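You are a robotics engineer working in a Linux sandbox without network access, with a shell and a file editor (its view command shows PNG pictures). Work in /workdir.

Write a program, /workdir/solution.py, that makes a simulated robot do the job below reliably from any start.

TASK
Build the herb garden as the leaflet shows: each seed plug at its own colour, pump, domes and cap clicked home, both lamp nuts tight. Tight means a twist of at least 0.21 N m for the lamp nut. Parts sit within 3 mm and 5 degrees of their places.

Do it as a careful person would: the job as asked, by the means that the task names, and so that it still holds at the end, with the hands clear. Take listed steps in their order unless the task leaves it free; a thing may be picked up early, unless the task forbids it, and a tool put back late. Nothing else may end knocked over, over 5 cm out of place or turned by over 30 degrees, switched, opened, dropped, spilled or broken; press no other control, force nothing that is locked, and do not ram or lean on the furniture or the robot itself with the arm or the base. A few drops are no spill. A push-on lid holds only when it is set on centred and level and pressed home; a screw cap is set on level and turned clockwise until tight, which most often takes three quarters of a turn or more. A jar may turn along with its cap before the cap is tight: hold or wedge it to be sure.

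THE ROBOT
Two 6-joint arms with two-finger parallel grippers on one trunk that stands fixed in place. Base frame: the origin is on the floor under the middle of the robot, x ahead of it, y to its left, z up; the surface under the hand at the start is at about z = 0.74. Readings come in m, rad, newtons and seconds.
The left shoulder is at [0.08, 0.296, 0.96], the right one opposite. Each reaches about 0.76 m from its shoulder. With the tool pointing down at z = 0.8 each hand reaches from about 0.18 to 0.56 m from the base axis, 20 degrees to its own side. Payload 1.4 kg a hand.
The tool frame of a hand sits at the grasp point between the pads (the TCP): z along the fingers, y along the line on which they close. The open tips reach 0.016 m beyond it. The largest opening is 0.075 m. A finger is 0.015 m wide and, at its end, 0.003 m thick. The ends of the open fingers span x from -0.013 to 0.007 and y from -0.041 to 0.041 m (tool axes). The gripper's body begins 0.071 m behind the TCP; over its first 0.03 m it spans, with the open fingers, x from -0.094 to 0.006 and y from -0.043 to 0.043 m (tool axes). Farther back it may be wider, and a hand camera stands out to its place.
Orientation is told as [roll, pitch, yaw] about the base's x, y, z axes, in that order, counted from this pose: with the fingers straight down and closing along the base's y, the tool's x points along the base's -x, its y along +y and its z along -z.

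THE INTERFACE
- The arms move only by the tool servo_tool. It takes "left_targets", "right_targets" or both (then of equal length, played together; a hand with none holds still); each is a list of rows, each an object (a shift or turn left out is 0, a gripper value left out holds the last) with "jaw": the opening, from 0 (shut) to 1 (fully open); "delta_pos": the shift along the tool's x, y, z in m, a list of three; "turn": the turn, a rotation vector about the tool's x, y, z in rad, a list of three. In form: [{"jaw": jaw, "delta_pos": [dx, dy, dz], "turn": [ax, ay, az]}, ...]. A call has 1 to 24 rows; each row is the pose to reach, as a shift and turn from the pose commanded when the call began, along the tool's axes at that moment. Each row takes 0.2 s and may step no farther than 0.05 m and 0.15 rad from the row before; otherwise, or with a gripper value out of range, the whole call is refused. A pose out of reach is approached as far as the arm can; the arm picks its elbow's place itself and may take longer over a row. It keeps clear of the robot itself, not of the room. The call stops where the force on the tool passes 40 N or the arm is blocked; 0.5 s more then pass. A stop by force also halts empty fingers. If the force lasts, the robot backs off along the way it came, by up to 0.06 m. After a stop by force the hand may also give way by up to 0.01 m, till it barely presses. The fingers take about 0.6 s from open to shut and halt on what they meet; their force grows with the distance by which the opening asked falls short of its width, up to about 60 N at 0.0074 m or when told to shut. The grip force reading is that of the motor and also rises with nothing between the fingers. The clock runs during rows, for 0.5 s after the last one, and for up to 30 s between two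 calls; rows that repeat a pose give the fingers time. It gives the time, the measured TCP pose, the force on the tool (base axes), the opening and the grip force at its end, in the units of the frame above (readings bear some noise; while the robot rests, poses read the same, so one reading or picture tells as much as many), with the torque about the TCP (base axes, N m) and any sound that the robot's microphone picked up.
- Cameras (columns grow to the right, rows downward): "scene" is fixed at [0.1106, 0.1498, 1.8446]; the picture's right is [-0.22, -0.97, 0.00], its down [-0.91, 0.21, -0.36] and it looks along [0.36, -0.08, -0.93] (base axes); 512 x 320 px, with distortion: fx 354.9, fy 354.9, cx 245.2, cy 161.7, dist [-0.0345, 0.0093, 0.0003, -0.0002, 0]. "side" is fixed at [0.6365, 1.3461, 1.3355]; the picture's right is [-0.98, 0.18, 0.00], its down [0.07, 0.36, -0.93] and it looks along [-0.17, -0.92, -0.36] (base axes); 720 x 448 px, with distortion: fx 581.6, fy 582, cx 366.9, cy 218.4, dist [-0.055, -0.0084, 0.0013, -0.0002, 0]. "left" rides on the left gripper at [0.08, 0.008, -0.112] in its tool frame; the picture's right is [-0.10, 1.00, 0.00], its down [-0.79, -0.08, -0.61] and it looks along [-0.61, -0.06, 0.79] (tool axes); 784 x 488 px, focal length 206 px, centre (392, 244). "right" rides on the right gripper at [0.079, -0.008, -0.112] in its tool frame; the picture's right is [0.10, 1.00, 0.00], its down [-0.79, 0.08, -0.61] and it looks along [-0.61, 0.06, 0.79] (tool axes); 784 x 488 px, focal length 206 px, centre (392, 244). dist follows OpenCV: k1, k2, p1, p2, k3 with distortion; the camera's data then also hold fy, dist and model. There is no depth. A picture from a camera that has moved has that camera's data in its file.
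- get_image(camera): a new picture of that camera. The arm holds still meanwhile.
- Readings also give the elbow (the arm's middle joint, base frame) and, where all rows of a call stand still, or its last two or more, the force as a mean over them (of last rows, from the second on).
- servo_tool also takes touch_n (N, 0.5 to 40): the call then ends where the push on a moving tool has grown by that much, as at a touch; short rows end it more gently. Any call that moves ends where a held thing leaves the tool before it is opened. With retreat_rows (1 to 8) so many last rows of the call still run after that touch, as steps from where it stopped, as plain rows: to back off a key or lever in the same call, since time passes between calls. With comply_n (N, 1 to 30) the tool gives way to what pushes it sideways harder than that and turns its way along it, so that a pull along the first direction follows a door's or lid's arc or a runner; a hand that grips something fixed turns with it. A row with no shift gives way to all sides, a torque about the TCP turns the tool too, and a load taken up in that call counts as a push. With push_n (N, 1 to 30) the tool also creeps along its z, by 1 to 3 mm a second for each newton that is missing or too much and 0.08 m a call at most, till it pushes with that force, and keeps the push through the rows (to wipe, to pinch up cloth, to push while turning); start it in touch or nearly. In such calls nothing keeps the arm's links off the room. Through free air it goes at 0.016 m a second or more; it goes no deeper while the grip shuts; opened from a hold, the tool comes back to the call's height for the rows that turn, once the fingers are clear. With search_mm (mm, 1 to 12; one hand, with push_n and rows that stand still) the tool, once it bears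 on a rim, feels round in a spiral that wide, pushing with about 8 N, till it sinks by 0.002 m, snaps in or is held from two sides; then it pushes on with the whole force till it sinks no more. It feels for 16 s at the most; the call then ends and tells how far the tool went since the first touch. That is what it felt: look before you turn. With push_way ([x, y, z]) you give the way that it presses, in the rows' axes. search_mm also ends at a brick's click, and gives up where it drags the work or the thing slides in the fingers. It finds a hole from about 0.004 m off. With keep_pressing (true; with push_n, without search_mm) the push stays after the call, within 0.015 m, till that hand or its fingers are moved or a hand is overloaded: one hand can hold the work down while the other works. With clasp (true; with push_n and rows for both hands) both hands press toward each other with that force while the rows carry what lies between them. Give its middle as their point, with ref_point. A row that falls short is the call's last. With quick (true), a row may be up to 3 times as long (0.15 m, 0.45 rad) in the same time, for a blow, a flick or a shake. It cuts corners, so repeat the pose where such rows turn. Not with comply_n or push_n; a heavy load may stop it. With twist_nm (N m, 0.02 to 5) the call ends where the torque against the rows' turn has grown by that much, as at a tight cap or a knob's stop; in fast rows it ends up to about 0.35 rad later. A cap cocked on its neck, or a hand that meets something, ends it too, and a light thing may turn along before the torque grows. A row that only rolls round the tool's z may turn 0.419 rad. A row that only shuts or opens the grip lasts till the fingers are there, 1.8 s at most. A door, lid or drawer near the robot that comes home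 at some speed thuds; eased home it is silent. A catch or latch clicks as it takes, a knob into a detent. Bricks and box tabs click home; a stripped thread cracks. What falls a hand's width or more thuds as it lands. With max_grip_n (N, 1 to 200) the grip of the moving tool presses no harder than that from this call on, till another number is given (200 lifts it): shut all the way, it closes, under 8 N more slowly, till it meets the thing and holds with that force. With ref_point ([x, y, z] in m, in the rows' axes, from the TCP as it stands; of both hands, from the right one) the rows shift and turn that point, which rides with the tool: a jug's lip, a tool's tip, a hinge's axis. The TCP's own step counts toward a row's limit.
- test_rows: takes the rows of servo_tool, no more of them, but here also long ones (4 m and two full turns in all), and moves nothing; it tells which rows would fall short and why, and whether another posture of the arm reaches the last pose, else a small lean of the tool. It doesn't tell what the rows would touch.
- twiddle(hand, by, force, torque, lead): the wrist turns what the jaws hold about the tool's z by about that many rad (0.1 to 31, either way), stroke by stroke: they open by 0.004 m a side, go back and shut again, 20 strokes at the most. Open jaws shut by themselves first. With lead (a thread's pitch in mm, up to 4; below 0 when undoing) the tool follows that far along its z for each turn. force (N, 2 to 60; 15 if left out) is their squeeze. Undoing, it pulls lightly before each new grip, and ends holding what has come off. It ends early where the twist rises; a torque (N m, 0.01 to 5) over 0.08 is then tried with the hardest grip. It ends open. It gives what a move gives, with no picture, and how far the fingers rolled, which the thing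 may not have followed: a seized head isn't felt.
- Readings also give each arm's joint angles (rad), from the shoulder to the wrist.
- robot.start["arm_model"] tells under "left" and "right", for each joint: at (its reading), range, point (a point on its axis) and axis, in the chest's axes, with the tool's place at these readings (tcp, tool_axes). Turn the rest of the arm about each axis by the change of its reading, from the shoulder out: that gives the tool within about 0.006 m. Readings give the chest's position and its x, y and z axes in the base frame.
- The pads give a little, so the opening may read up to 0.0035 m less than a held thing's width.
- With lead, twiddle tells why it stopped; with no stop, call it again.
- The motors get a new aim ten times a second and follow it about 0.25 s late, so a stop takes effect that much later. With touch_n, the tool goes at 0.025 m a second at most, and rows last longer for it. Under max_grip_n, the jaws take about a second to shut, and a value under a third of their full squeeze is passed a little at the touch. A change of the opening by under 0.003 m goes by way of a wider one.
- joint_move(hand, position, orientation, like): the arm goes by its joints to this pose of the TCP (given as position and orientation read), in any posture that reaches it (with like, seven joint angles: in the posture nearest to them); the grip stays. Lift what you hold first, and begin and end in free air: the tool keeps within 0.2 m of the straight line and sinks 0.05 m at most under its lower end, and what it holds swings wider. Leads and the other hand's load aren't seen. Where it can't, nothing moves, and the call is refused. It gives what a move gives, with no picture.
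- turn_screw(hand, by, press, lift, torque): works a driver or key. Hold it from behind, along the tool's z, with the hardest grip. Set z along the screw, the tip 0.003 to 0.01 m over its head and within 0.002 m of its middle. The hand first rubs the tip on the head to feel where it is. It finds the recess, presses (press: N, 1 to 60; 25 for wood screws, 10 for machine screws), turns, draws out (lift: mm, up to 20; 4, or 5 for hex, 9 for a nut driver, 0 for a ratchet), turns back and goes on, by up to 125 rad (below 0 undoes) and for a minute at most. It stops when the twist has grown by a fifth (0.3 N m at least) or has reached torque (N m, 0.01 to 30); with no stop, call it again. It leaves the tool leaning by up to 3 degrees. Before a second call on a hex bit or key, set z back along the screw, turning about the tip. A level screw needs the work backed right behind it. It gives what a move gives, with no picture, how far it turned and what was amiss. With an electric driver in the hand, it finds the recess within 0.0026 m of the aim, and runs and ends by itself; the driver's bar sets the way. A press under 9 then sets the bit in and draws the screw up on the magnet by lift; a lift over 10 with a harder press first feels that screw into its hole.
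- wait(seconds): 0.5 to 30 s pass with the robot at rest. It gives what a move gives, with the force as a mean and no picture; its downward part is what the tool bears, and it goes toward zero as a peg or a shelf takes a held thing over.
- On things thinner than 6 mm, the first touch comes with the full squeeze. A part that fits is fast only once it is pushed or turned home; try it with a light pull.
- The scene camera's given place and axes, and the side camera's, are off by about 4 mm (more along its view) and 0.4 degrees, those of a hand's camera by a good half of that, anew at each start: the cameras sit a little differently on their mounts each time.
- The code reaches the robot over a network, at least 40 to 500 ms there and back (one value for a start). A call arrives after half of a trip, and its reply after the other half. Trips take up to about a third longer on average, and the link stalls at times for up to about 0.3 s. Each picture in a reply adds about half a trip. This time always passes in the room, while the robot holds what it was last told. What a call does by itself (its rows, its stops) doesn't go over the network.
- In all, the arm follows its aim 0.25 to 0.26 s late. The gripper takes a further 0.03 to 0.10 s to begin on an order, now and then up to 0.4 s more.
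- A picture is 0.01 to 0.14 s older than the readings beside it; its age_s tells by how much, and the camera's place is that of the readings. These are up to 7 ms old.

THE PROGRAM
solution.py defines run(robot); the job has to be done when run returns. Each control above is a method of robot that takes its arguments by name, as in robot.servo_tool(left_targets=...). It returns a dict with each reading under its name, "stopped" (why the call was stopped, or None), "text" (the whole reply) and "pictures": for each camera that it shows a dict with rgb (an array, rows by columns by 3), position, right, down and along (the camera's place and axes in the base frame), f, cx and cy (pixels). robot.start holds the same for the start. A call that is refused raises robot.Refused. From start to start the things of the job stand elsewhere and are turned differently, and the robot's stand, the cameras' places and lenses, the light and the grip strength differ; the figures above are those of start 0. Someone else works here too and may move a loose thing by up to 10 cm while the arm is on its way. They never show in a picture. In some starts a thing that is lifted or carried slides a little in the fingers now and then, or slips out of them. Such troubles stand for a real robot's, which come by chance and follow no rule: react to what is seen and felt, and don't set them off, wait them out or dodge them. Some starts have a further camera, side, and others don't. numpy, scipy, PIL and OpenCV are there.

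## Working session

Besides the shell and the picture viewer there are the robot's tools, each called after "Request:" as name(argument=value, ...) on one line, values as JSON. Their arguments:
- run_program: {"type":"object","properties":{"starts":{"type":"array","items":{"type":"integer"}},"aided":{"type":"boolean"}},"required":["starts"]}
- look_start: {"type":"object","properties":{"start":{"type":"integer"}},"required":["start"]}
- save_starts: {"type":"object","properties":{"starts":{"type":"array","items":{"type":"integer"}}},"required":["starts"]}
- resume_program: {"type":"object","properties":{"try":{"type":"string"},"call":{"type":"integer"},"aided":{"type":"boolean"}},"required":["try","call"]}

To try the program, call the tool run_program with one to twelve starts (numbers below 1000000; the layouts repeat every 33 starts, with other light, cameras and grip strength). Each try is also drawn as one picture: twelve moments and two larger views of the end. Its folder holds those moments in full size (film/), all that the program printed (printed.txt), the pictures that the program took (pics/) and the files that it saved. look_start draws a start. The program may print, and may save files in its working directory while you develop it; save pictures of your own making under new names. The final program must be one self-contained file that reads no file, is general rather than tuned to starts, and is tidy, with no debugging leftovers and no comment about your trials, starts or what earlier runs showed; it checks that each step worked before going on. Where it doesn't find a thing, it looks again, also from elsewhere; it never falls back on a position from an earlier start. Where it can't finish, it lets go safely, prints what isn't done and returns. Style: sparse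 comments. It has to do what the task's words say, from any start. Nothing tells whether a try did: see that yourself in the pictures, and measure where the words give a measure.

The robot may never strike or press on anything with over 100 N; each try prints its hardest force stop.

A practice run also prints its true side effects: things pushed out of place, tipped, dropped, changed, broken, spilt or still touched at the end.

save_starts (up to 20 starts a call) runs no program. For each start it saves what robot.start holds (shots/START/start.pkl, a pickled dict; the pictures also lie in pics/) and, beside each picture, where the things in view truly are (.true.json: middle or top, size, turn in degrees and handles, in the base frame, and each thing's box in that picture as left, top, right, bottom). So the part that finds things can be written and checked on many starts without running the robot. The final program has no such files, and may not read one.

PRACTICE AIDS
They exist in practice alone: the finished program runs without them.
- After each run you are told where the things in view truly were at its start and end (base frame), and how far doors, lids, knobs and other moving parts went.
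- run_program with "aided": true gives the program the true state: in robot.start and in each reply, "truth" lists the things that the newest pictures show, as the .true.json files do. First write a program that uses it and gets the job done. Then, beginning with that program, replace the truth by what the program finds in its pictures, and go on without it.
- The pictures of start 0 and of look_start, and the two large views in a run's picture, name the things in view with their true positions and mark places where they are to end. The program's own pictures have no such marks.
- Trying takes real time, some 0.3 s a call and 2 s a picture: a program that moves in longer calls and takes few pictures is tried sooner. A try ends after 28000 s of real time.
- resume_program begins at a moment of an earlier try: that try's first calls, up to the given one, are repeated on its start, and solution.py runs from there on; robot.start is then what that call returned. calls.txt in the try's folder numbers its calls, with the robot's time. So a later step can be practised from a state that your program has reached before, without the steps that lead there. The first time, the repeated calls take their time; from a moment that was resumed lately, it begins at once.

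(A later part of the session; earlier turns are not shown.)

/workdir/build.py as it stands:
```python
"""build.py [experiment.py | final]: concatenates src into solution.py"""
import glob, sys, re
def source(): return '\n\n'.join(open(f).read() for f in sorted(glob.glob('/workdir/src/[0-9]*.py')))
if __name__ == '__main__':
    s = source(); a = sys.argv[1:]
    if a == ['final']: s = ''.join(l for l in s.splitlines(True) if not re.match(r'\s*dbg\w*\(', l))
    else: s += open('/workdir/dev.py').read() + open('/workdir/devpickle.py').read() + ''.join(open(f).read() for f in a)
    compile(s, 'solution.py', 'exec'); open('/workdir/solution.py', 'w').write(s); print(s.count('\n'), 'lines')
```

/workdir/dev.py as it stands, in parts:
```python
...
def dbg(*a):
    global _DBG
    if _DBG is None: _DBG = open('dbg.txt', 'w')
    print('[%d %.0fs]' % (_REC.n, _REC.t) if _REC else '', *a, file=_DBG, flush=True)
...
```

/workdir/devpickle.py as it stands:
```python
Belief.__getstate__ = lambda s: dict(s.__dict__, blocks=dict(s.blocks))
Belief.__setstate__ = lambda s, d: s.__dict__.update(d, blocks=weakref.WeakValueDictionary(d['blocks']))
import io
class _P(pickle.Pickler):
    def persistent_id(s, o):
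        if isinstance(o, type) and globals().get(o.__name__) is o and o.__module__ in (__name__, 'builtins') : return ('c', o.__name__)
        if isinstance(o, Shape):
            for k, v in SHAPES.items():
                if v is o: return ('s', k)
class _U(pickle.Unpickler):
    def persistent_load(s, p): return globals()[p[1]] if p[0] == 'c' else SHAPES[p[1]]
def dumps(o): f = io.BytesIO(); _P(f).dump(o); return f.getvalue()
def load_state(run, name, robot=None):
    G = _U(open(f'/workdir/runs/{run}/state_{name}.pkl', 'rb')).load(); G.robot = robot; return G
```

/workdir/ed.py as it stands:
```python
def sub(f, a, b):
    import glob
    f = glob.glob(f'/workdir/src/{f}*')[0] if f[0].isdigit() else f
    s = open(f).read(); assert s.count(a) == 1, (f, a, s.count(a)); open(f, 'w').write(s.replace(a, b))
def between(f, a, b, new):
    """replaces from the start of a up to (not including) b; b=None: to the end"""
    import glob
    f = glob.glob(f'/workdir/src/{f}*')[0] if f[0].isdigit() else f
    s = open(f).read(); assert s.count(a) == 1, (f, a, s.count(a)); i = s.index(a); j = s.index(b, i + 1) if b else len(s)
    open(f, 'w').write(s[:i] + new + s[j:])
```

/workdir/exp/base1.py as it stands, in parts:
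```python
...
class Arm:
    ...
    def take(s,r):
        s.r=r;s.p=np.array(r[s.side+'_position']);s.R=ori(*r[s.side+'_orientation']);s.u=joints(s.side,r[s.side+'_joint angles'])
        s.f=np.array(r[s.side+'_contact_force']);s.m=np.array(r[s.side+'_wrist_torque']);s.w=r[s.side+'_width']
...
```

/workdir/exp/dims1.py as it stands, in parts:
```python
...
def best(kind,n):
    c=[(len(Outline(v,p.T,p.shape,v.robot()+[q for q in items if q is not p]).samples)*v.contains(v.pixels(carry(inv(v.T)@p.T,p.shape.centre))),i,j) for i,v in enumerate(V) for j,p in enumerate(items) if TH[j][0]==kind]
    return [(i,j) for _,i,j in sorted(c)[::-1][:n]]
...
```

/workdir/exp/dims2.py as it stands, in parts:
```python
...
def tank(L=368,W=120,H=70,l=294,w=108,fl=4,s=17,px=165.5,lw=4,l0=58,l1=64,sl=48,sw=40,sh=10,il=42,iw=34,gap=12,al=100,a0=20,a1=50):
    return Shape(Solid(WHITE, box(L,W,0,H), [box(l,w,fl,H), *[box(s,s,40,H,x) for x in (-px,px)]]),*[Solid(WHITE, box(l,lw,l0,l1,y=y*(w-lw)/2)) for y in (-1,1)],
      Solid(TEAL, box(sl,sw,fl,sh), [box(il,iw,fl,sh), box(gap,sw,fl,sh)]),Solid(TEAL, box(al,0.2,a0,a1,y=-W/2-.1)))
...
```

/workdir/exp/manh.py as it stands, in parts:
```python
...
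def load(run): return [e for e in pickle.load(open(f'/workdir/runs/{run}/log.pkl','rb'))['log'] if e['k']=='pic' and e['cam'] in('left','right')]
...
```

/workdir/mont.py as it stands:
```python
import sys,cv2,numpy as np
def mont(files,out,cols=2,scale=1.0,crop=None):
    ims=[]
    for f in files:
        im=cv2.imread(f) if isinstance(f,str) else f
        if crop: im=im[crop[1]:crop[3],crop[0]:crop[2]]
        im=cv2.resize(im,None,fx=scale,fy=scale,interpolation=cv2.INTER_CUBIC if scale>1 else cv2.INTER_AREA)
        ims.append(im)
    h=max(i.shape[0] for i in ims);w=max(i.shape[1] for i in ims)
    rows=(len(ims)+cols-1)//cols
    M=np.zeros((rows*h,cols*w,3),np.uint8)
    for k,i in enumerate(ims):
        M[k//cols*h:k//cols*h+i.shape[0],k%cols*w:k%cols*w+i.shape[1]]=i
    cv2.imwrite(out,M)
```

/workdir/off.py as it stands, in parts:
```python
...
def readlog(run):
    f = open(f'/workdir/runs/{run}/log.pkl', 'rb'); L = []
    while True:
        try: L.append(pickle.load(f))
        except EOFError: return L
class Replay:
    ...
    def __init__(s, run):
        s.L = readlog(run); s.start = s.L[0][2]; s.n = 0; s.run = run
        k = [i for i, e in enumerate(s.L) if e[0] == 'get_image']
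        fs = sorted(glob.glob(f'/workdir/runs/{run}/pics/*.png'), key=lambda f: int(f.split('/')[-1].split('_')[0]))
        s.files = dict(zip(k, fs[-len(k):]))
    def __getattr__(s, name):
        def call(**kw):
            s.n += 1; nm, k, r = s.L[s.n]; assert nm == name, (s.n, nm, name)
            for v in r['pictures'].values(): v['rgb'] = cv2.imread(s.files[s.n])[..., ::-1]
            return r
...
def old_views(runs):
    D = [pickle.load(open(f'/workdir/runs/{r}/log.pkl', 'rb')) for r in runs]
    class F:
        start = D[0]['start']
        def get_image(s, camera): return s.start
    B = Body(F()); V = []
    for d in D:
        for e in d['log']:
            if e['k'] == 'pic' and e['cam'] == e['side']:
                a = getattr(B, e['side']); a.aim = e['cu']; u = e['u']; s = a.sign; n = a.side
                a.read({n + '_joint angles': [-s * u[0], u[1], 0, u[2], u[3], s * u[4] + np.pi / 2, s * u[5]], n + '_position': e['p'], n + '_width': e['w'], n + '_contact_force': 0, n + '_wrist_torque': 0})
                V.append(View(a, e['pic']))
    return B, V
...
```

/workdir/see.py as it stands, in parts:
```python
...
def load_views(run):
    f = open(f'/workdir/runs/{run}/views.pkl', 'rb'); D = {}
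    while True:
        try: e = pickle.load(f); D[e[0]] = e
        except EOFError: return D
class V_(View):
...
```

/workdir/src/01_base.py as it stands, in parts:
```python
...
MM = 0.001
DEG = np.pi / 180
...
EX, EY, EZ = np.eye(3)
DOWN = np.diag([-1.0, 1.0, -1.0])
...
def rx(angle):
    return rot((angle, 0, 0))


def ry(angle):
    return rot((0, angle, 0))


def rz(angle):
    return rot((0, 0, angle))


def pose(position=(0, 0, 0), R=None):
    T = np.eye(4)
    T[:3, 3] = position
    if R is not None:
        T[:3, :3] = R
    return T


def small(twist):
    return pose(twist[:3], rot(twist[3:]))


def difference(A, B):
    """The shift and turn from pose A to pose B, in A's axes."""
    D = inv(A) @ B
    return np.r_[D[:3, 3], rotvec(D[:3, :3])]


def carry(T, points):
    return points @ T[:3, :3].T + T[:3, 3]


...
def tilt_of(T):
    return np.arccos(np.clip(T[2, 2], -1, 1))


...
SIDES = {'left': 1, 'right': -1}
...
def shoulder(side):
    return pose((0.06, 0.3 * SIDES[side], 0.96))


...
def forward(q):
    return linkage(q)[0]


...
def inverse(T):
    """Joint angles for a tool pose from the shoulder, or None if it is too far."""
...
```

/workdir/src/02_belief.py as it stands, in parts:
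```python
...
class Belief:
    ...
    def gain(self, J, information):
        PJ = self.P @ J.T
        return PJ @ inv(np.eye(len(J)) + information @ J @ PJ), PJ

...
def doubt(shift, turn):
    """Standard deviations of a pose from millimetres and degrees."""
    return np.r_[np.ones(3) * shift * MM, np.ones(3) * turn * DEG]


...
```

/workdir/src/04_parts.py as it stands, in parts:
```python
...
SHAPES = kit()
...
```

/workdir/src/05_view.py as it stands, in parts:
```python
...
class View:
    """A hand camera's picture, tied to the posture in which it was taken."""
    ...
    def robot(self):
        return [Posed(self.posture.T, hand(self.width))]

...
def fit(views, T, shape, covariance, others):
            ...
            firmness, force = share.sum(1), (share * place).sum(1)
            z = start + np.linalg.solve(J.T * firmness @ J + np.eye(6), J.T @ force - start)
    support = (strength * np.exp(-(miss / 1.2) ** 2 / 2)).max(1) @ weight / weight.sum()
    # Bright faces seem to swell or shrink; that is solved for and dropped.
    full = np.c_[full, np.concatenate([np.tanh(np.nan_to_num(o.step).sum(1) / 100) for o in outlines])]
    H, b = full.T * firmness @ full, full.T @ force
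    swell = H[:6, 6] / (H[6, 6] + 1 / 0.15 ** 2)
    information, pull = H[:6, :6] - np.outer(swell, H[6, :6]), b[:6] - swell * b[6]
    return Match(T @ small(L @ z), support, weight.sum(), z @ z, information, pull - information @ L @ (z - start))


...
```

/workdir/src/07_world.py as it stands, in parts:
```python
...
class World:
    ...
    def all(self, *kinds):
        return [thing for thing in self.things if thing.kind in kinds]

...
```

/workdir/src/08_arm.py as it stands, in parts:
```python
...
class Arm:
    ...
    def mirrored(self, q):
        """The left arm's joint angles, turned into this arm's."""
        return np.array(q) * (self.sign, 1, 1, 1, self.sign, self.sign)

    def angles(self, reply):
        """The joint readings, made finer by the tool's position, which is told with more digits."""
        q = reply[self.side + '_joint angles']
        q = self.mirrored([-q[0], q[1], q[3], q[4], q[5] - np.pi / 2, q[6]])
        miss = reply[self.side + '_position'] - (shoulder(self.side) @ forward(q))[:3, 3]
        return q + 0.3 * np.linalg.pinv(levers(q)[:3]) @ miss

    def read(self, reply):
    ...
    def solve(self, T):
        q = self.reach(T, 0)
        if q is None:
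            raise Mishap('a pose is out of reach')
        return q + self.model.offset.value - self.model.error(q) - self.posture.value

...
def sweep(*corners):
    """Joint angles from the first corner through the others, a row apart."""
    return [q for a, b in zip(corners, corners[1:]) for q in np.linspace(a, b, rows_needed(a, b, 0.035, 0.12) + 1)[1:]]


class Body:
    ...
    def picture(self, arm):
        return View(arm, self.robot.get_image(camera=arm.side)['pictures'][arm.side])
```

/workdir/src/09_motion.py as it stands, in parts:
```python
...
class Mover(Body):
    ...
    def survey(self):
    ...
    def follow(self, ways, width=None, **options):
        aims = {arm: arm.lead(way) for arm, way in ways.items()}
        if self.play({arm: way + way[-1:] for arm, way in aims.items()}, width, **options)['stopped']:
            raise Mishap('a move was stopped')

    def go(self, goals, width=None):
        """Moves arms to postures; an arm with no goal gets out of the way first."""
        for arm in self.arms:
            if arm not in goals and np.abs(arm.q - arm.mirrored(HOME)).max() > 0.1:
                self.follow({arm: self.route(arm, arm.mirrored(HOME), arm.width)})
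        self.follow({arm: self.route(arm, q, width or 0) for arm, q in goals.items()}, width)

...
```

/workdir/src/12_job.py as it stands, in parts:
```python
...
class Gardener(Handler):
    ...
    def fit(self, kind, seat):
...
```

View /workdir/v/b.png

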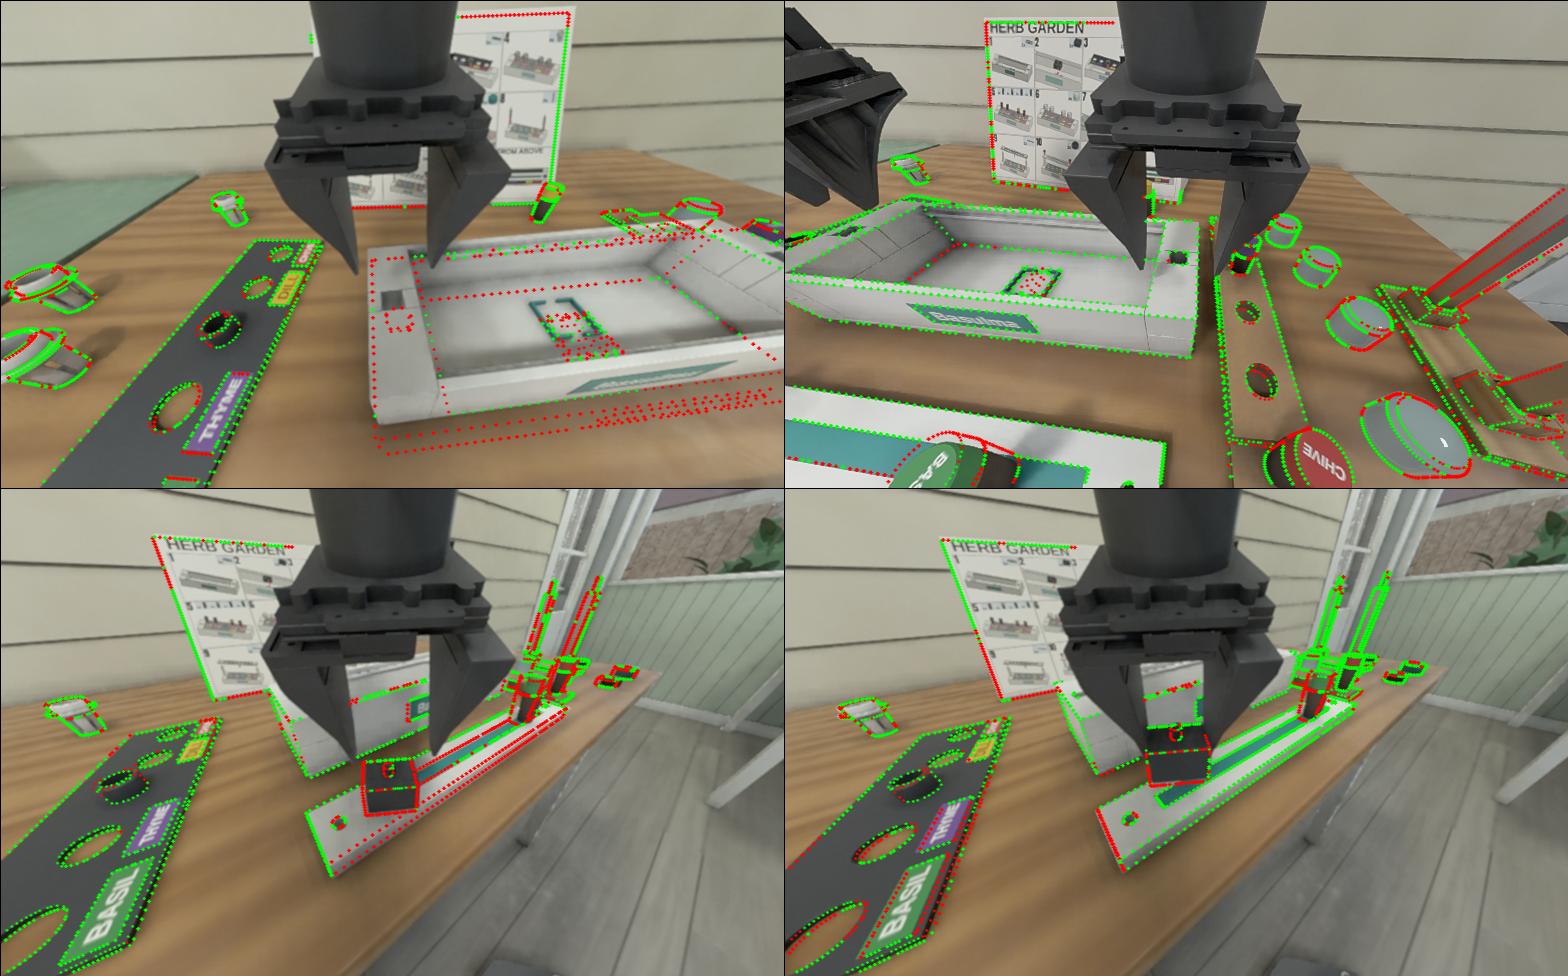

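View /workdir/v/a.png

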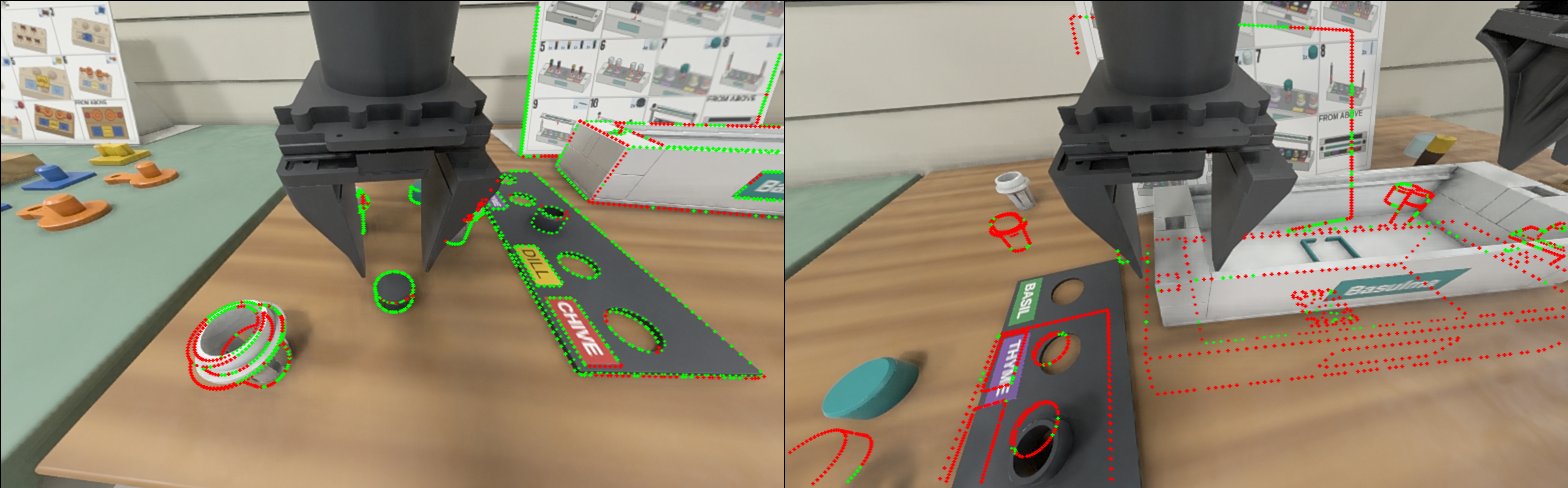

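```bash
cd /workdir && python - <<'E'
from ed import *
sub('05',"pull - information @ L @ (z - start))","pull + information @ L @ start)")
from off import *
for run in ('016_start4','016_start10','016_start3'):
    L=readlog(run);last=None;mount={}
    for n,(name,kw,r) in enumerate(L):
        if name!='get_image': last=r;continue
        s=kw['camera'];p=r['pictures'][s]
        o=last[s+'_orientation'];T=pose(last[s+'_position'],rz(o[2])@ry(o[1])@rx(o[0])@DOWN)
        C=pose(p['position'],np.c_[p['right'],p['down'],p['along']])
        m=inv(T)@C;mount.setdefault(s,m);d=difference(mount[s],m)/doubt(1,1)
        if norm(d[:3])>0.5 or norm(d[3:])>0.15: print(run,n,s,d,p['age_s'])
L=readlog('016_start4');print(L[88][2]['text'][:1500]);print(len(L[88][1]['left_targets']),L[88][1]['left_targets'][-4:]);print(L[89][2]['pictures'])
E
```

```text
016_start4 7 left [-0.263   0.7593 -0.3106 -0.0197 -0.0224 -0.0708] 0.018
016_start4 8 right [ 0.7987 -0.2827 -0.1386 -0.0985 -0.2088  0.036 ] 0.015
016_start4 10 left [-0.3517  0.4627 -0.2868 -0.0797 -0.044  -0.0879] 0.018
016_start4 11 right [-2.4836 -0.4423  0.7846 -0.0861  0.1786 -0.2546] 0.038
016_start4 13 left [ 0.1794  0.4627 -0.3594  0.0722  0.0659 -0.1066] 0.041
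016_start4 14 right [ 0.4638 -0.4827  0.3039  0.0382 -0.071   0.092 ] 0.017
016_start4 16 left [-0.9438  1.2923  0.06   -0.0447  0.0661 -0.1216] 0.021
016_start4 17 right [-0.4521  0.0571  0.4886  0.0558 -0.0024 -0.1077] 0.04
016_start4 20 right [-0.4754  0.0331  0.3804  0.0379  0.1092 -0.0839] 0.03
016_start4 26 left [-0.3555  0.3336 -0.0436 -0.0887  0.0344 -0.1802] 0.037
016_start4 34 left [-0.3456 -0.0432 -0.5901 -0.0297  0.0271 -0.1428] 0.032
016_start4 36 left [-1.4157  0.858   0.3207 -0.1332  0.063  -0.0461] 0.046
016_start4 40 left [-1.2525  0.9159  0.1985 -0.0123  0.0017 -0.0464] 0.048
016_start4 42 left [-1.0869  0.4621  0.2848 -0.0868  0.0309 -0.064 ] 0.04
016_start4 47 left [-1.0755  0.8284  0.1276 -0.0732 -0.0182 -0.0876] 0.037
016_start4 53 left [-0.002   0.2059 -0.5169  0.0175  0.0769 -0.0434] 0.049
016_start4 56 right [-0.3522  0.0019  0.4061 -0.1015  0.0256 -0.1336] 0.017
016_start4 66 right [ 0.5432  0.0355 -0.007  -0.1187  0.0041 -0.0945] 0.034
016_start4 71 right [ 0.6132 -0.0636 -0.4751  0.0117 -0.0091 -0.098 ] 0.026
016_start4 75 left [-1.1381  1.3234  0.2507 -0.0772  0.0675 -0.0799] 0.036
016_start4 81 left [-1.4983  0.4539  0.1436 -0.1384  0.0828 -0.0939] 0.043
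016_start4 83 left [ 0.0108  0.1675 -0.254  -0.1222 -0.0188 -0.132 ] 0.038
016_start4 87 left [-0.3023  0.382  -0.7787  0.0526  0.0321 -0.0855] 0.041
016_start4 89 left [-0.4805  0.9728 -0.3326 -0.2841 -0.0193 -0.1729] 0.039
016_start10 4 left [ 0.1078 -0.2754  0.0173  0.0812  0.0663 -0.1117] 0.037
016_start10 5 right [ 0.5265  0.4313 -0.0694  0.0672 -0.0811  0.1394] 0.039
016_start10 8 right [ 0.1499  0.3385  0.1437 -0.0118 -0.1388  0.1447] 0.044
016_start10 10 left [ 0.4236 -0.6155  0.2816 -0.0854  0.0304 -0.0321] 0.035
016_start10 11 right [ 0.4087  0.5435 -0.1564  0.0716  0.1292 -0.1652] 0.027
016_start10 13 left [-0.3799 -0.3345  0.551   0.0792  0.0749 -0.0934] 0.019
016_start10 14 right [ 0.5178  0.1427 -0.423   0.0815 -0.0954  0.0633] 0.021
016_start10 16 left [ 1.0158 -0.7791  0.2711 -0.1361  0.0389  0.0128] 0.046
016_start10 17 right [ 0.5154  0.4059 -0.1934  0.0962  0.0438  0.0571] 0.015
016_start10 26 right [ 0.7106 -0.0953  0.1469 -0.0107 -0.0188  0.0673] 0.028
016_start10 31 right [ 0.5912 -0.0263 -0.2245  0.0627  0.0473 -0.0336] 0.014
016_start10 33 right [ 0.7306  0.1648  0.0493 -0.0205  0.0569  0.0634] 0.031
016_start10 37 right [0.8716 0.3094 0.0527 0.1275 0.0792 0.0689] 0.045
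016_start10 40 left [-0.7394 -0.2869  0.219   0.0154 -0.0334 -0.0874] 0.029
016_start10 48 left [-0.3487 -0.349   0.2619  0.1055  0.0521 -0.0229] 0.038
016_start10 50 left [-0.0017 -0.3943  0.3111 -0.1154  0.0669 -0.0231] 0.045
016_start10 55 left [ 0.4282 -0.3893 -0.1246  0.025  -0.0692 -0.0378] 0.044
016_start10 58 right [ 0.458   0.2058  0.2275 -0.0215  0.0634  0.0236] 0.039
016_start10 70 right [-0.3683  0.6084  0.5842 -0.1302 -0.0267  0.0354] 0.019
016_start10 76 right [ 0.3592  0.3989  0.5618 -0.1438 -0.0038  0.0292] 0.034
016_start10 82 right [ 0.4183  0.2473 -0.1911  0.1304  0.0092  0.0435] 0.016
016_start10 85 right [-0.2001  0.5648  0.3302 -0.1151 -0.0544  0.025 ] 0.02
016_start10 103 right [-0.3053  0.253   0.3165 -0.1304  0.0436  0.0092] 0.039
016_start10 121 left [-0.4603  0.0699  0.2244  0.1187  0.0534 -0.0556] 0.043
016_start10 122 right [ 0.2887 -0.004  -0.6666  0.1115  0.0062 -0.0253] 0.025
016_start10 125 left [ 0.78   -0.192   0.6391 -0.0844 -0.0402 -0.1052] 0.028
016_start10 131 left [ 0.1432 -0.5418 -0.1531  0.0052  0.0737 -0.0481] 0.032
016_start10 133 left [-0.0292  0.0567  0.3446  0.1757  0.0477 -0.0673] 0.016
016_start10 135 left [-0.3827 -0.453   0.493   0.0151  0.08   -0.0752] 0.015
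016_start10 137 left [-0.3922 -0.3335  0.278   0.0222  0.0396 -0.0883] 0.036
016_start10 141 left [-0.1725 -0.4607  0.5137  0.0305  0.0247 -0.0495] 0.047
016_start10 143 left [-0.0579 -0.46    0.5955  0.0336  0.0095 -0.0395] 0.036
016_start10 145 left [-0.0846 -0.4931  0.1318 -0.0095  0.0019 -0.0602] 0.024
016_start10 155 left [ 0.1329 -0.5532  0.3625  0.0474 -0.0112 -0.0506] 0.036
016_start10 169 left [-0.1416 -0.402   0.457   0.0605  0.0599 -0.0614] 0.02
016_start10 175 left [-0.1451 -0.468   0.2763  0.0458  0.0605 -0.1014] 0.022
016_start10 183 left [ 0.2174 -0.0802  0.3103  0.1213 -0.0374 -0.0903] 0.015
016_start10 185 left [-0.2332 -0.2863  0.5643  0.0928  0.0252 -0.0283] 0.017
016_start10 190 left [ 0.0986 -0.2944  0.5227  0.0274 -0.0048  0.0089] 0.046
016_start10 192 left [ 0.0985 -0.3293  0.5201  0.0971 -0.0011 -0.0843] 0.015
016_start10 196 left [-0.2125 -0.4999  0.5996  0.0554  0.007  -0.1134] 0.039
016_start10 198 left [-0.3451 -0.4932  0.1015  0.0523  0.078  -0.037 ] 0.04
016_start3 4 left [-0.0715  0.3207 -0.0202  0.0774 -0.1354 -0.0295] 0.034
016_start3 5 right [ 0.1793  0.7269 -0.1448  0.1556 -0.0469  0.1184] 0.039
016_start3 8 right [ 0.3047  0.6832  0.3127  0.0143 -0.2474  0.1363] 0.047
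016_start3 11 right [ 0.2499 -0.5369 -0.3077  0.06    0.127  -0.2285] 0.019
016_start3 14 right [ 0.3393  0.6677 -0.1199 -0.0448 -0.0014  0.1228] 0.045
016_start3 16 left [ 0.0418 -1.3943 -0.9507 -0.0105 -0.0117  0.1117] 0.046
016_start3 17 right [ 0.05    0.2773 -0.0419  0.1282  0.0061 -0.138 ] 0.041
016_start3 19 left [-0.4969  0.1298  0.4278  0.0599  0.0172 -0.1205] 0.018
016_start3 22 left [ 0.0772  0.2806  0.2393  0.0539 -0.1548  0.0099] 0.016
016_start3 33 right [ 0.0492 -0.2323 -0.4486  0.0405 -0.0508 -0.0205] 0.046
016_start3 35 right [ 0.3815 -0.3997 -0.4803 -0.0237 -0.038  -0.0331] 0.039
016_start3 41 right [ 0.6008 -0.2365 -0.6289  0.1299 -0.0894 -0.08  ] 0.024
016_start3 49 right [-0.3184  0.662   0.7392 -0.1171  0.06   -0.0619] 0.035
016_start3 54 right [-0.0781  0.6667  0.0408  0.0582 -0.0544 -0.0208] 0.016
016_start3 57 left [-0.5471  0.2746  0.8309  0.013  -0.0464 -0.12  ] 0.027
016_start3 61 left [-0.5532  0.4452  0.3893  0.0843 -0.0555  0.0091] 0.03
016_start3 63 left [ 0.3023  0.2263  0.458  -0.0665 -0.0889  0.0186] 0.016
016_start3 69 left [ 0.3985 -0.2823 -0.6723 -0.0004 -0.0011 -0.0248] 0.018
016_start3 76 left [ 0.1739 -0.7354 -0.634   0.0568 -0.088  -0.0549] 0.024
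016_start3 78 left [ 0.4325 -0.7551 -0.7095 -0.0246 -0.0884  0.0124] 0.036
016_start3 82 left [ 0.3062 -0.9294 -1.0687  0.0798 -0.0864  0.0197] 0.031
016_start3 90 right [-0.5142  0.3418 -0.2798 -0.0146  0.023  -0.0773] 0.049
016_start3 93 right [ 0.0176  0.5259  0.1786  0.0007 -0.0377 -0.0723] 0.017
016_start3 97 right [-0.595   0.8848  0.4225  0.1038  0.0207 -0.0415] 0.035
016_start3 106 right [ 0.6182 -0.012  -0.4985  0.0499 -0.1183 -0.0792] 0.018
016_start3 109 right [ 0.1446  1.23    1.154  -0.1301 -0.0999 -0.0432] 0.016
016_start3 113 right [-0.0253  1.0623  0.8869 -0.0034  0.0269 -0.0698] 0.024
016_start3 116 right [-0.1428  0.3015  0.6964 -0.1817  0.089   0.0408] 0.018
016_start3 128 left [ 0.1805 -0.138   0.1819  0.1315 -0.098   0.0191] 0.039
016_start3 139 left [-0.4296 -1.2943 -1.1808  0.0414 -0.0064  0.0996] 0.025
016_start3 141 left [-0.4015 -1.1751 -1.2942  0.0503  0.0043 -0.0061] 0.017
016_start3 143 left [-0.523  -1.0775 -1.3529  0.1132  0.0088  0.016 ] 0.046
016_start3 145 left [-0.9042 -1.3497 -1.6012  0.0458  0.0212  0.0548] 0.025
016_start3 147 left [-0.4294 -1.4838 -1.2058  0.0496  0.0108  0.0314] 0.042
016_start3 149 left [ 0.0169 -1.1981 -1.1824 -0.0477 -0.1158  0.0458] 0.034
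016_start3 151 left [-0.6527 -1.4548 -1.465   0.035  -0.0101  0.0152] 0.017
016_start3 155 left [-0.4361 -1.582  -1.5511  0.0415 -0.0598  0.0879] 0.044
016_start3 157 left [-0.6384 -1.3752 -1.1238 -0.0112  0.0031  0.078 ] 0.047
016_start3 162 left [-0.598  -1.3125 -1.544   0.0889  0.0032  0.0132] 0.04
016_start3 164 left [-0.1649 -1.4623 -1.2223  0.0575 -0.1068  0.0467] 0.046
016_start3 166 left [-0.4604 -1.2086 -1.4196  0.067  -0.0428  0.1026] 0.039
016_start3 168 left [-0.7227 -1.3837 -1.4834  0.0067 -0.0342 -0.0327] 0.022
016_start3 172 left [-0.4277 -1.7876 -1.324  -0.0404 -0.0614  0.0397] 0.016
016_start3 174 left [-0.1755 -1.3054 -1.6498  0.0014 -0.053   0.1223] 0.019
016_start3 178 left [-0.7543 -1.2838 -1.7414  0.0221  0.0303  0.0538] 0.022
016_start3 180 left [-0.2654 -1.4308 -1.308   0.0634  0.0188  0.1053] 0.028
016_start3 184 left [-0.3883 -1.1536 -1.5079 -0.0392 -0.0162  0.0627] 0.045
016_start3 186 left [-0.4999 -1.4387 -1.5234  0.0396 -0.0549  0.0142] 0.018
016_start3 188 left [-0.4758 -1.3959 -1.4248 -0.0213 -0.0119  0.0824] 0.047
time_s: 131.2
left_position: [0.5573, 0.0708, 0.8602]
left_orientation: [-0.031, -0.333, -0.149]
left_contact_force: [-9.0, 4.9, 0.0]
left_wrist_torque: [-0.09, 0.03, -0.04]
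left_width: 0.0514
left_gripper_force: 0.1
left_joint angles: [0.429, 1.136, 0.0, 0.553, 1.122, 1.63, 0.265]
left_elbow: [0.298, 0.1901, 1.0701]
right_position: [0.5482, -0.237, 0.8433]
right_orientation: [0.03, -0.197, -0.103]
right_contact_force: [-9.1, -1.8, -1.0]
right_wrist_torque: [0.02, 0.07, 0.07]
right_width: 0.0511
right_gripper_force: 0.0
right_joint angles: [0.113, 0.956, 0.0, 0.953, 1.033, 1.585, 0.213]
right_elbow: [0.2925, -0.2722, 1.1108]
left joints allow a turn about the tool's z of: [2.269, -1.745]
right joints allow a turn about the tool's z of: [1.745, -2.269]
chest position: [-0.0001, 0.0001, 0.96]
chest axes: [[1.0, 0.0, 0.0], [0.0, 1.0, 0.0], [0.0, 0.0, 1.0]]
15 [{'delta_pos': [-0.1661662, -0.2523058, -0.0055593], 'turn': [0.0878843, 0.0276932, 0.2222673], 'jaw': 0.6799999999999999}, {'delta_pos': [-0.1620424, -0.2818292, -0.0033998], 'turn': [0.09757, 0.0269384, 0.2448284], 'jaw': 0.6799999999999999}, {'delta_pos': [-0.1540246, -0.3103696, -0.001538], 'turn': [0.1073163, 0.0262308, 0.2673798], 'jaw': 0.6799999999999999}, {'delta_pos': [-0.1540246, -0.3103696, -0.001538], 'turn': [0.1073163, 0.0262308, 0.2673798], 'jaw': 0.6799999999999999}]
{'left': {'position': array([0.4472, 0.0982, 0.9394]), 'right': array([ 0.2495,  0.9684, -0.0002]), 'down': array([ 0.5255, -0.1353,  0.84  ]), 'along': array([ 0.8133, -0.2097, -0.5426]), 'f': 206.5, 'cx': 392.0, 'cy': 244.0, 'age_s': 0.039}}
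```

```bash
cd /workdir && python - <<'E'
from off import *
from see import load_views
D=load_views('016_start4');L=readlog('016_start4')
G=load_state('016_start4','cleared');a=G.left
print('off',a.model.offset.value/DEG,'gain',a.model.gain.value,'sag',a.model.sag.value,'bl',a.model.backlash.value)
for n in (85,87,89):
    if n in D: print(n,D[n][3][:3,3],180-tilt_of(D[n][3])/DEG,L[n-1][2]['left_position'],L[n-1][2]['left_orientation'],a.angles(L[n-1][2]))
print(G.world.all('tank')[0].T)
R=Replay('016_start4');print(R.files[87],R.files[89])
L=readlog('016_start3')
for n in (127,129,131,133,138,140,142):
    r=L[n][2];p=L[n+1][2]['pictures'].get('left')
    if not p: continue
    q=r['left_joint angles'];q=a.mirrored([-q[0], q[1], q[3], q[4], q[5] - np.pi / 2, q[6]]);T=shoulder('left')@forward(q)
    print(n,q,carry(inv(T),np.array(r['left_position']))/MM,carry(inv(T),p['position'])/MM)
E
```

```text
off [ 0.0578  0.8804 -0.5273  6.2744 -0.4407  2.5144] gain [ 0.0004 -0.0019 -0.0006 -0.0023 -0.004  -0.0007] sag [ 0.      0.0004 -0.001   0.0045 -0.0002  0.    ] bl [0.0022 0.0008 0.0005 0.0007 0.0024 0.0013]
87 [0.3418 0.359  0.7912] 9.699062873269725 [0.3532, 0.3639, 0.7941] [0.023, -0.277, 0.126] [ 0.2022  0.2901  2.2919  0.2829  0.0023 -0.073 ]
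89 [0.5456 0.0822 0.8546] 13.191319530325927 [0.5573, 0.0708, 0.8602] [-0.031, -0.333, -0.149] [-0.429   1.1361  0.5531  1.1221  0.0592  0.265 ]
[[-0.1158  0.9933 -0.0001  0.5386]
 [-0.9933 -0.1158 -0.0002 -0.0778]
 [-0.0003  0.0001  1.      0.74  ]
 [ 0.      0.      0.      1.    ]]
/workdir/runs/016_start4/pics/104_left.png /workdir/runs/016_start4/pics/107_left.png
127 [-0.377   0.325   2.004   0.508   0.1692  0.386 ] [-0.2871 -0.1235 -0.2009] [  78.5275    9.107  -111.4717]
131 [ 0.305   0.784   1.449   0.782  -0.0068 -0.271 ] [ 0.1943  0.1836 -0.1094] [  78.7445    9.1849 -111.7568]
138 [-0.693   0.881   1.047   1.136  -0.1028 -0.841 ] [0.519  0.1185 0.2551] [  80.909     8.8951 -111.5456]
140 [-0.691   0.951   1.189   0.925  -0.1008 -0.84  ] [-0.1481  0.3717 -0.1307] [  80.5572    8.9941 -111.8612]
142 [-0.693   0.951   1.192   0.904  -0.0928 -0.841 ] [ 0.2834  0.3643 -0.2174] [  80.8394    8.981  -112.1318]
```

```bash
cd /workdir && ls runs/016_start4/pics | tail -8; cat runs/016_start4/pics/107_left.json | tr -d ' \n' | cut -c1-500; echo; tail -3 runs/016_start4/calls.txt | cut -c1-300; python - <<'E'
from see import *
D=load_views('016_start4');R=Replay('016_start4');v=V_(R,D[89])
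T=[t for k,t,_ in v.things if k=='tank'][0];C=v.T;best=[]
for p in range(-12,13,2):
  for z in (-0.03,-0.015,0,0.015,0.03):
    T0=pose(EZ*z)@C@pose(R=rx(p*DEG))@inv(C)@T
    m=fit([v],T0,SHAPES['tank'],np.diag(doubt(6,1.5)**2),[]);m=fit([v],m.T,SHAPES['tank'],np.diag(doubt(3,1)**2),[]);best.append(m)
m=max(best,key=lambda m:m.support);print(m.support)
H=T@inv(m.T)@v.posture.T;print(H[:3,3],180-tilt_of(H)/DEG,difference(v.posture.T,H)/doubt(1,1))
G=load_state('016_start4','cleared');a=G.left;print(a.solve(H),a.solve(v.posture.T))
E
```

```text
097_left.json
097_left.png
100_left.json
100_left.png
104_left.json
104_left.png
107_left.json
107_left.png
{"position":[0.4472,0.0982,0.9394],"right":[0.2495,0.9684,-0.0002],"down":[0.5255,-0.1353,0.84],"along":[0.8133,-0.2097,-0.5426],"f":206.5,"cx":392.0,"cy":244.0,"age_s":0.039}

87 127.4 s get_image
88 131.2 s servo_tool
89 131.2 s get_image
0.8507789947037157
[0.5165 0.0942 0.8217] 6.137468752929834 [36.9138  9.0235 25.0102 -2.4934  7.2315  0.1339]
[-0.431   1.128   0.7005  1.1162  0.0598  0.2711] [-0.4278  1.1354  0.5533  1.1214  0.0565  0.2635]
```

```bash
cd /workdir && python - <<'E'
from off import *
G=load_state('016_start4','cleared');L=readlog('016_start4')
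for a in G.arms:
  print(a.aim,a.q)
  for r in L[88][1][a.side+'_targets'][-7:]: print(inverse(forward(a.aim)@small(np.r_[r['delta_pos'],r['turn']])))
  print(' ->',a.angles(L[88][2]))
print(L[0][2]['arm_model']['left'])
import glob
for f in glob.glob('runs/01[2-6]*/log.pkl'):
    L=readlog(f.split('/')[1]);print(f,[min(e[2][s+'_joint angles'][3] for e in L if e[0]!='get_image') for s in SIDES])
for r in ('006_start0','006_start4','006_start10','008_start10'):
    d=pickle.load(open(f'runs/{r}/log.pkl','rb'));print(r,np.sort([e['u'][2] for e in d['log'] if e['k']=='pic'])[:4])
E
```

```text
[ 0.2022  0.2719  2.2767  0.2981  0.0038 -0.0729] [ 0.2021  0.2908  2.2923  0.2822  0.0017 -0.073 ]
[-0.1709  0.769   1.2438  0.8717  0.0456  0.1323]
[-0.2229  0.85    1.1051  0.9297  0.05    0.1599]
[-0.275   0.931   0.9663  0.9876  0.0543  0.1875]
[-0.3271  1.012   0.8275  1.0456  0.0587  0.215 ]
[-0.3791  1.0929  0.6888  1.1036  0.063   0.2426]
[-0.4312  1.1739  0.55    1.1615  0.0674  0.2701]
[-0.4312  1.1739  0.55    1.1615  0.0674  0.2701]
 -> [-0.429   1.1361  0.5531  1.1221  0.0592  0.265 ]
[-0.4415 -0.018   1.3375  1.4625 -0.0135  0.0125] [-0.4419 -0.0114  1.3463  1.4514 -0.0051  0.0021]
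[-0.0811  0.6266  1.0812  1.1646 -0.017  -0.1485]
[-0.042   0.6955  1.0531  1.1341 -0.0176 -0.1639]
[-0.0028  0.7643  1.025   1.1036 -0.0182 -0.1792]
[ 0.0363  0.8332  0.997   1.0731 -0.0188 -0.1945]
[ 0.0755  0.9021  0.9689  1.0426 -0.0194 -0.2099]
[ 0.1146  0.971   0.9408  1.0121 -0.0199 -0.2252]
[ 0.1146  0.971   0.9408  1.0121 -0.0199 -0.2252]
 -> [ 0.1133  0.9561  0.953   1.033  -0.0141 -0.213 ]
{'at': [0.7491, 0.26651, 0.0, 1.40813, 1.468, 1.5612, 0.73793], 'range': [[-2.58309, 3.01942], [-1.53589, 2.05949], [0.0, 0.0], [0.03491, 3.05433], [-1.53589, 1.53589], [0.03491, 3.10669], [-2.05949, 2.05949]], 'point': [[0.06, 0.3, -0.0409], [0.0746, 0.2864, 0.0], [0.0746, 0.2864, 0.0], [0.1256, 0.239, 0.2547], [0.3086, 0.0688, 0.2889], [0.3374, 0.042, 0.2149], [0.3083, 0.0687, 0.1796]], 'axis': [[0.0, 0.0, -1.0], [0.681, 0.7323, 0.0], [0.0, 0.0, 0.0], [0.681, 0.7323, 0.0], [0.681, 0.7323, 0.0], [0.7323, -0.681, -0.0012], [0.0074, 0.0061, 1.0]], 'slides': [False, False, False, False, False, False, False], 'tcp': [0.2633, 0.0684, 0.049], 'tool_axes': [[-0.9999, 0.0113, 0.0073], [0.0112, 0.9999, -0.0062], [-0.0074, -0.0061, -1.0]]}
runs/012_start10/log.pkl [0.754, 0.74]
runs/016_start3/log.pkl [0.695, 0.719]
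runs/016_start4/log.pkl [0.553, 0.716]
runs/013_start21/log.pkl [0.726, 0.681]
runs/016_start10/log.pkl [0.702, 0.707]
runs/013_start3/log.pkl [0.693, 0.721]
runs/012_start4/log.pkl [0.738, 0.747]
runs/014_start10/log.pkl [1.511, 1.611]
runs/013_start8/log.pkl [0.686, 0.733]
runs/014_start4/log.pkl [1.408, 1.639]
runs/015_start4/log.pkl [0.55, 0.714]
runs/013_start1/log.pkl [0.675, 0.73]
runs/013_start0/log.pkl [0.707, 0.712]
006_start0 [0.564 0.578 0.744 0.824]
006_start4 [0.578 0.602 0.759 0.843]
006_start10 [0.546 0.627 0.815 0.836]
008_start10 [0.71  0.833 0.869 0.874]
```

```bash
cd /workdir && grep -n -A6 "SAVED cleared" runs/015_start4/dbg.txt | cut -c1-160; python - <<'E'
from see import *
D=load_views('015_start4');R=Replay('015_start4');G=load_state('015_start4','cleared');a=G.left
n=[k for k in D if D[k][1]=='left'][-1];v=V_(R,D[n]);print(n,a.angles(R.L[n-1][2]),R.L[n][2]['pictures']['left']['age_s'])
a.aim=a.angles(R.L[n-1][2]);a.read(R.L[n-1][2]);v=View(a,dict(R.L[n][2]['pictures']['left'],rgb=v.rgb))
T=G.world.all('tank')[0].T;C=v.T;best=[]
for p in range(-12,13,2):
  for z in (-0.03,-0.015,0,0.015,0.03):
    T0=pose(EZ*z)@C@pose(R=rx(p*DEG))@inv(C)@T
    m=fit([v],T0,SHAPES['tank'],np.diag(doubt(6,1.5)**2),[]);m=fit([v],m.T,SHAPES['tank'],np.diag(doubt(3,1)**2),[]);best.append(m)
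m=max(best,key=lambda m:m.support);print(m.support)
H=T@inv(m.T)@v.posture.T;print(a.solve(H),a.solve(v.posture.T))
E
tail -12 runs/016_start4/printed.txt | cut -c1-300
```

```text
75:[84 119s] SAVED cleared
76-[86 124s]     look left tank 0.20/299
77-[86 124s] Traceback (most recent call last):
78-  File "solution.py", line 1775, in run
79-    try: (globals().get('main') or _run)(_REC)
80-         ~~~~~~~~~~~~~~~~~~~~~~~~~~~~~~~^^^^^^
81-  File "solution.py", line 1734, in run
86 [-0.4327  1.1639  0.5501  1.1342  0.0573  0.26  ] 0.041
0.8534846325395248
[-0.4374  1.1138  0.7186  1.0946  0.0571  0.2675] [-0.4327  1.1639  0.5501  1.1342  0.0562  0.26  ]
tion.py", line 1547, in confirm
    raise Mishap(f'the {thing.kind} is not where it should be')
<run_path>.Mishap: the tank is not where it should be
```

View /workdir/runs/016_start4/film.png

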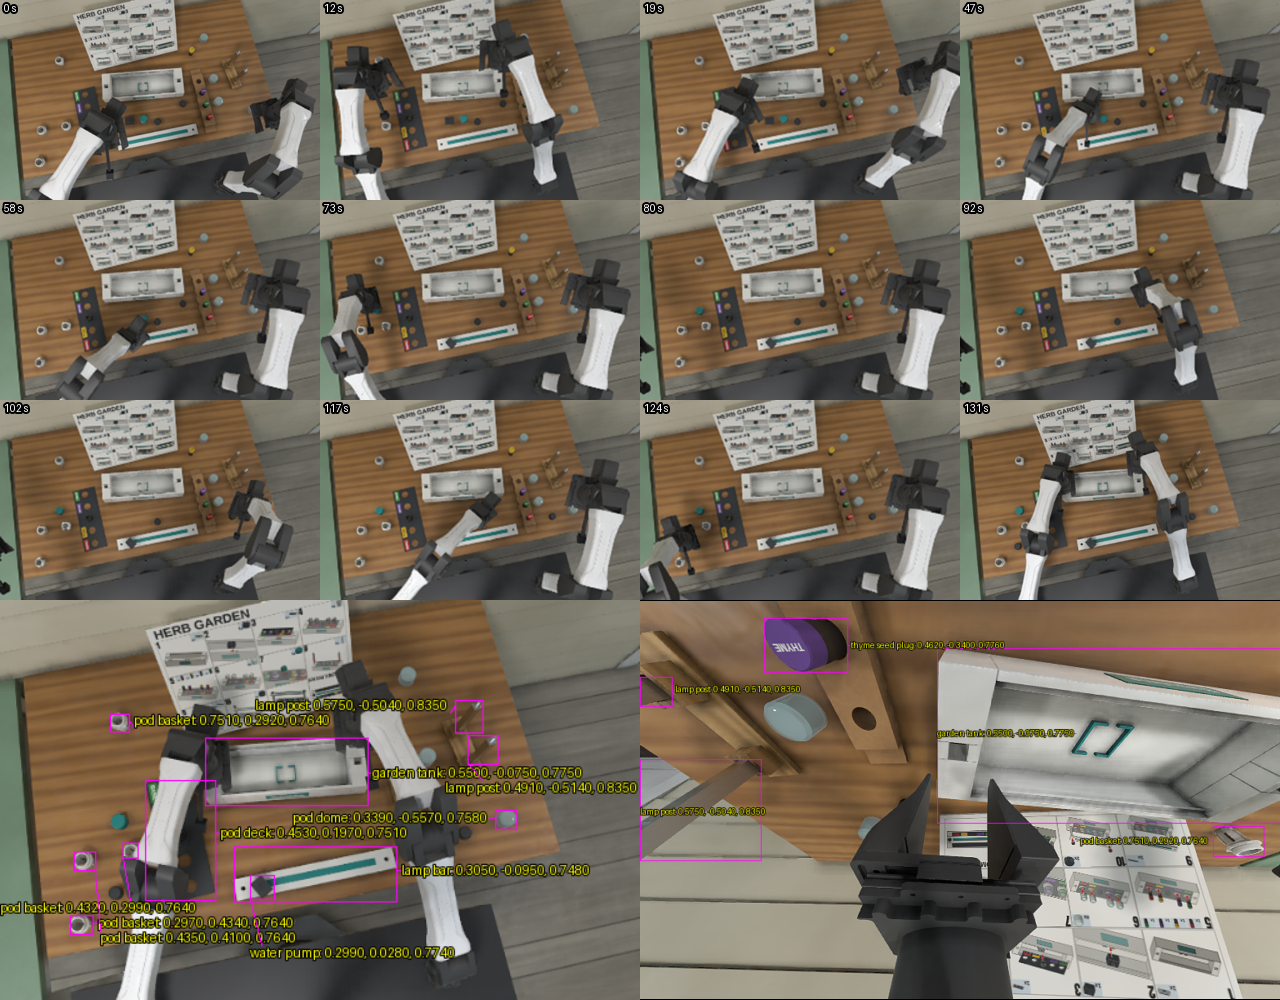

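```bash
cd /workdir && cat > exp/e4.py <<'E'

def main(robot):
    G = Gardener(robot); G.survey(); a = G.left; tank = G.world.all('tank')[0]
    def probe(tag):
        v = G.picture(a); T = tank.T; C = v.T; best = []
        for p in (0, -8, -4, 4, 8):
            for z in (0, -0.025, 0.025):
                T0 = pose(EZ*z)@C@pose(R=rx(p*DEG))@inv(C)@T
                m = fit([v],T0,SHAPES['tank'],np.diag(doubt(6,1.5)**2),[]); m = fit([v],m.T,SHAPES['tank'],np.diag(doubt(3,1)**2),[]); best.append(m)
            if best[0].support > 0.7: break
        m = max(best, key=lambda m: m.support); H = T@inv(m.T)@v.posture.T
        dbg(tag, '%.2f' % m.support, 'aim', a.aim[1:4], 'read', a.q[1:4], 'diff', difference(v.posture.T, H) / doubt(1, 1))
    G.go({a: np.array([0.2, 0.2, 2.2, 0.45, 0, -0.07])})
    G.follow({a: sweep(a.q, np.array([-0.42, 1.1, 0.56, 1.15, 0.06, 0.26]))}); probe('fast')
    a.read(robot.wait(seconds=1)); probe('waited')
    for j3 in (0.5, 0.42, 0.55, 0.65, 0.75, 0.55):
        G.follow({a: sweep(a.q, np.array([-0.42, 1.1 + (0.56 - j3) / 2, j3, 1.15 + (0.56 - j3) / 2, 0.06, 0.26]))}); probe(j3)
E
python build.py exp/e4.py
```

```text
1976 lines
```

Request:
run_program(starts=[4])

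```text
start 4: the program ran to its end; ended at 51 s after 34 calls; force stops 1, the hardest at 40 N; side effects: none; picture: runs/017_start4/film.png
truly, at the start (base frame, m): garden tank middle [0.55, -0.076, 0.775], turned -97.0 degrees; pod deck middle [0.453, 0.197, 0.751], turned -177.0 degrees; pod basket middle [0.297, 0.434, 0.764], turned 41.0 degrees; basil seed plug middle [0.402, -0.341, 0.776], turned -89.0 degrees; pod basket middle [0.432, 0.299, 0.764], turned 73.0 degrees; thyme seed plug middle [0.462, -0.34, 0.776], turned -89.0 degrees; pod basket middle [0.435, 0.41, 0.764], turned 28.0 degrees; dill seed plug middle [0.671, -0.337, 0.77], turned 117.0 degrees; pod basket middle [0.751, 0.292, 0.764], turned -14.0 degrees; chive seed plug middle [0.342, -0.342, 0.776], turned -89.0 degrees; lamp bar middle [0.305, -0.095, 0.748], turned -90.0 degrees; lamp post middle [0.491, -0.514, 0.835], turned -84.0 degrees; lamp post middle [0.575, -0.504, 0.835], turned -84.0 degrees; water pump middle [0.403, 0.016, 0.758], turned -96.0 degrees; pod dome middle [0.339, -0.557, 0.758], turned 165.0 degrees; pod dome middle [0.409, -0.408, 0.758], turned -90.0 degrees
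truly, at the end (base frame, m): garden tank middle [0.55, -0.076, 0.775], turned -97.0 degrees; pod deck middle [0.453, 0.197, 0.751], turned -177.0 degrees; pod basket middle [0.297, 0.434, 0.764], turned 41.0 degrees; basil seed plug middle [0.402, -0.341, 0.776], turned -89.0 degrees; pod basket middle [0.432, 0.299, 0.764], turned 73.0 degrees; thyme seed plug middle [0.462, -0.34, 0.776], turned -89.0 degrees; pod basket middle [0.435, 0.41, 0.764], turned 28.0 degrees; dill seed plug middle [0.671, -0.337, 0.77], turned 117.0 degrees; pod basket middle [0.751, 0.292, 0.764], turned -14.0 degrees; chive seed plug middle [0.342, -0.342, 0.776], turned -89.0 degrees; lamp bar middle [0.305, -0.095, 0.748], turned -90.0 degrees; lamp post middle [0.491, -0.514, 0.835], turned -84.0 degrees; lamp post middle [0.575, -0.504, 0.835], turned -84.0 degrees; water pump middle [0.403, 0.016, 0.758], turned -96.0 degrees; pod dome middle [0.339, -0.557, 0.758], turned 165.0 degrees; pod dome middle [0.409, -0.408, 0.758], turned -90.0 degrees
^^^^^^^^^^^^^^^^^^^^^^^^^^^^^
  File "solution.py", line 1337, in follow
    raise Mishap('a move was stopped')
<run_path>.Mishap: a move was stopped
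```

```bash
cd /workdir && tail -10 runs/017_start4/dbg.txt
```

```text
    try: (globals().get('main') or _run)(_REC)
         ~~~~~~~~~~~~~~~~~~~~~~~~~~~~~~~^^^^^^
  File "solution.py", line 1976, in main
    G.follow({a: sweep(a.q, np.array([-0.42, 1.1 + (0.56 - j3) / 2, j3, 1.15 + (0.56 - j3) / 2, 0.06, 0.26]))}); probe(j3)
    ~~~~~~~~^^^^^^^^^^^^^^^^^^^^^^^^^^^^^^^^^^^^^^^^^^^^^^^^^^^^^^^^^^^^^^^^^^^^^^^^^^^^^^^^^^^^^^^^^^^^^^^^^^^
  File "solution.py", line 1337, in follow
    raise Mishap('a move was stopped')
<run_path>.Mishap: a move was stopped

[34 51s] cpu 18.699424973
```

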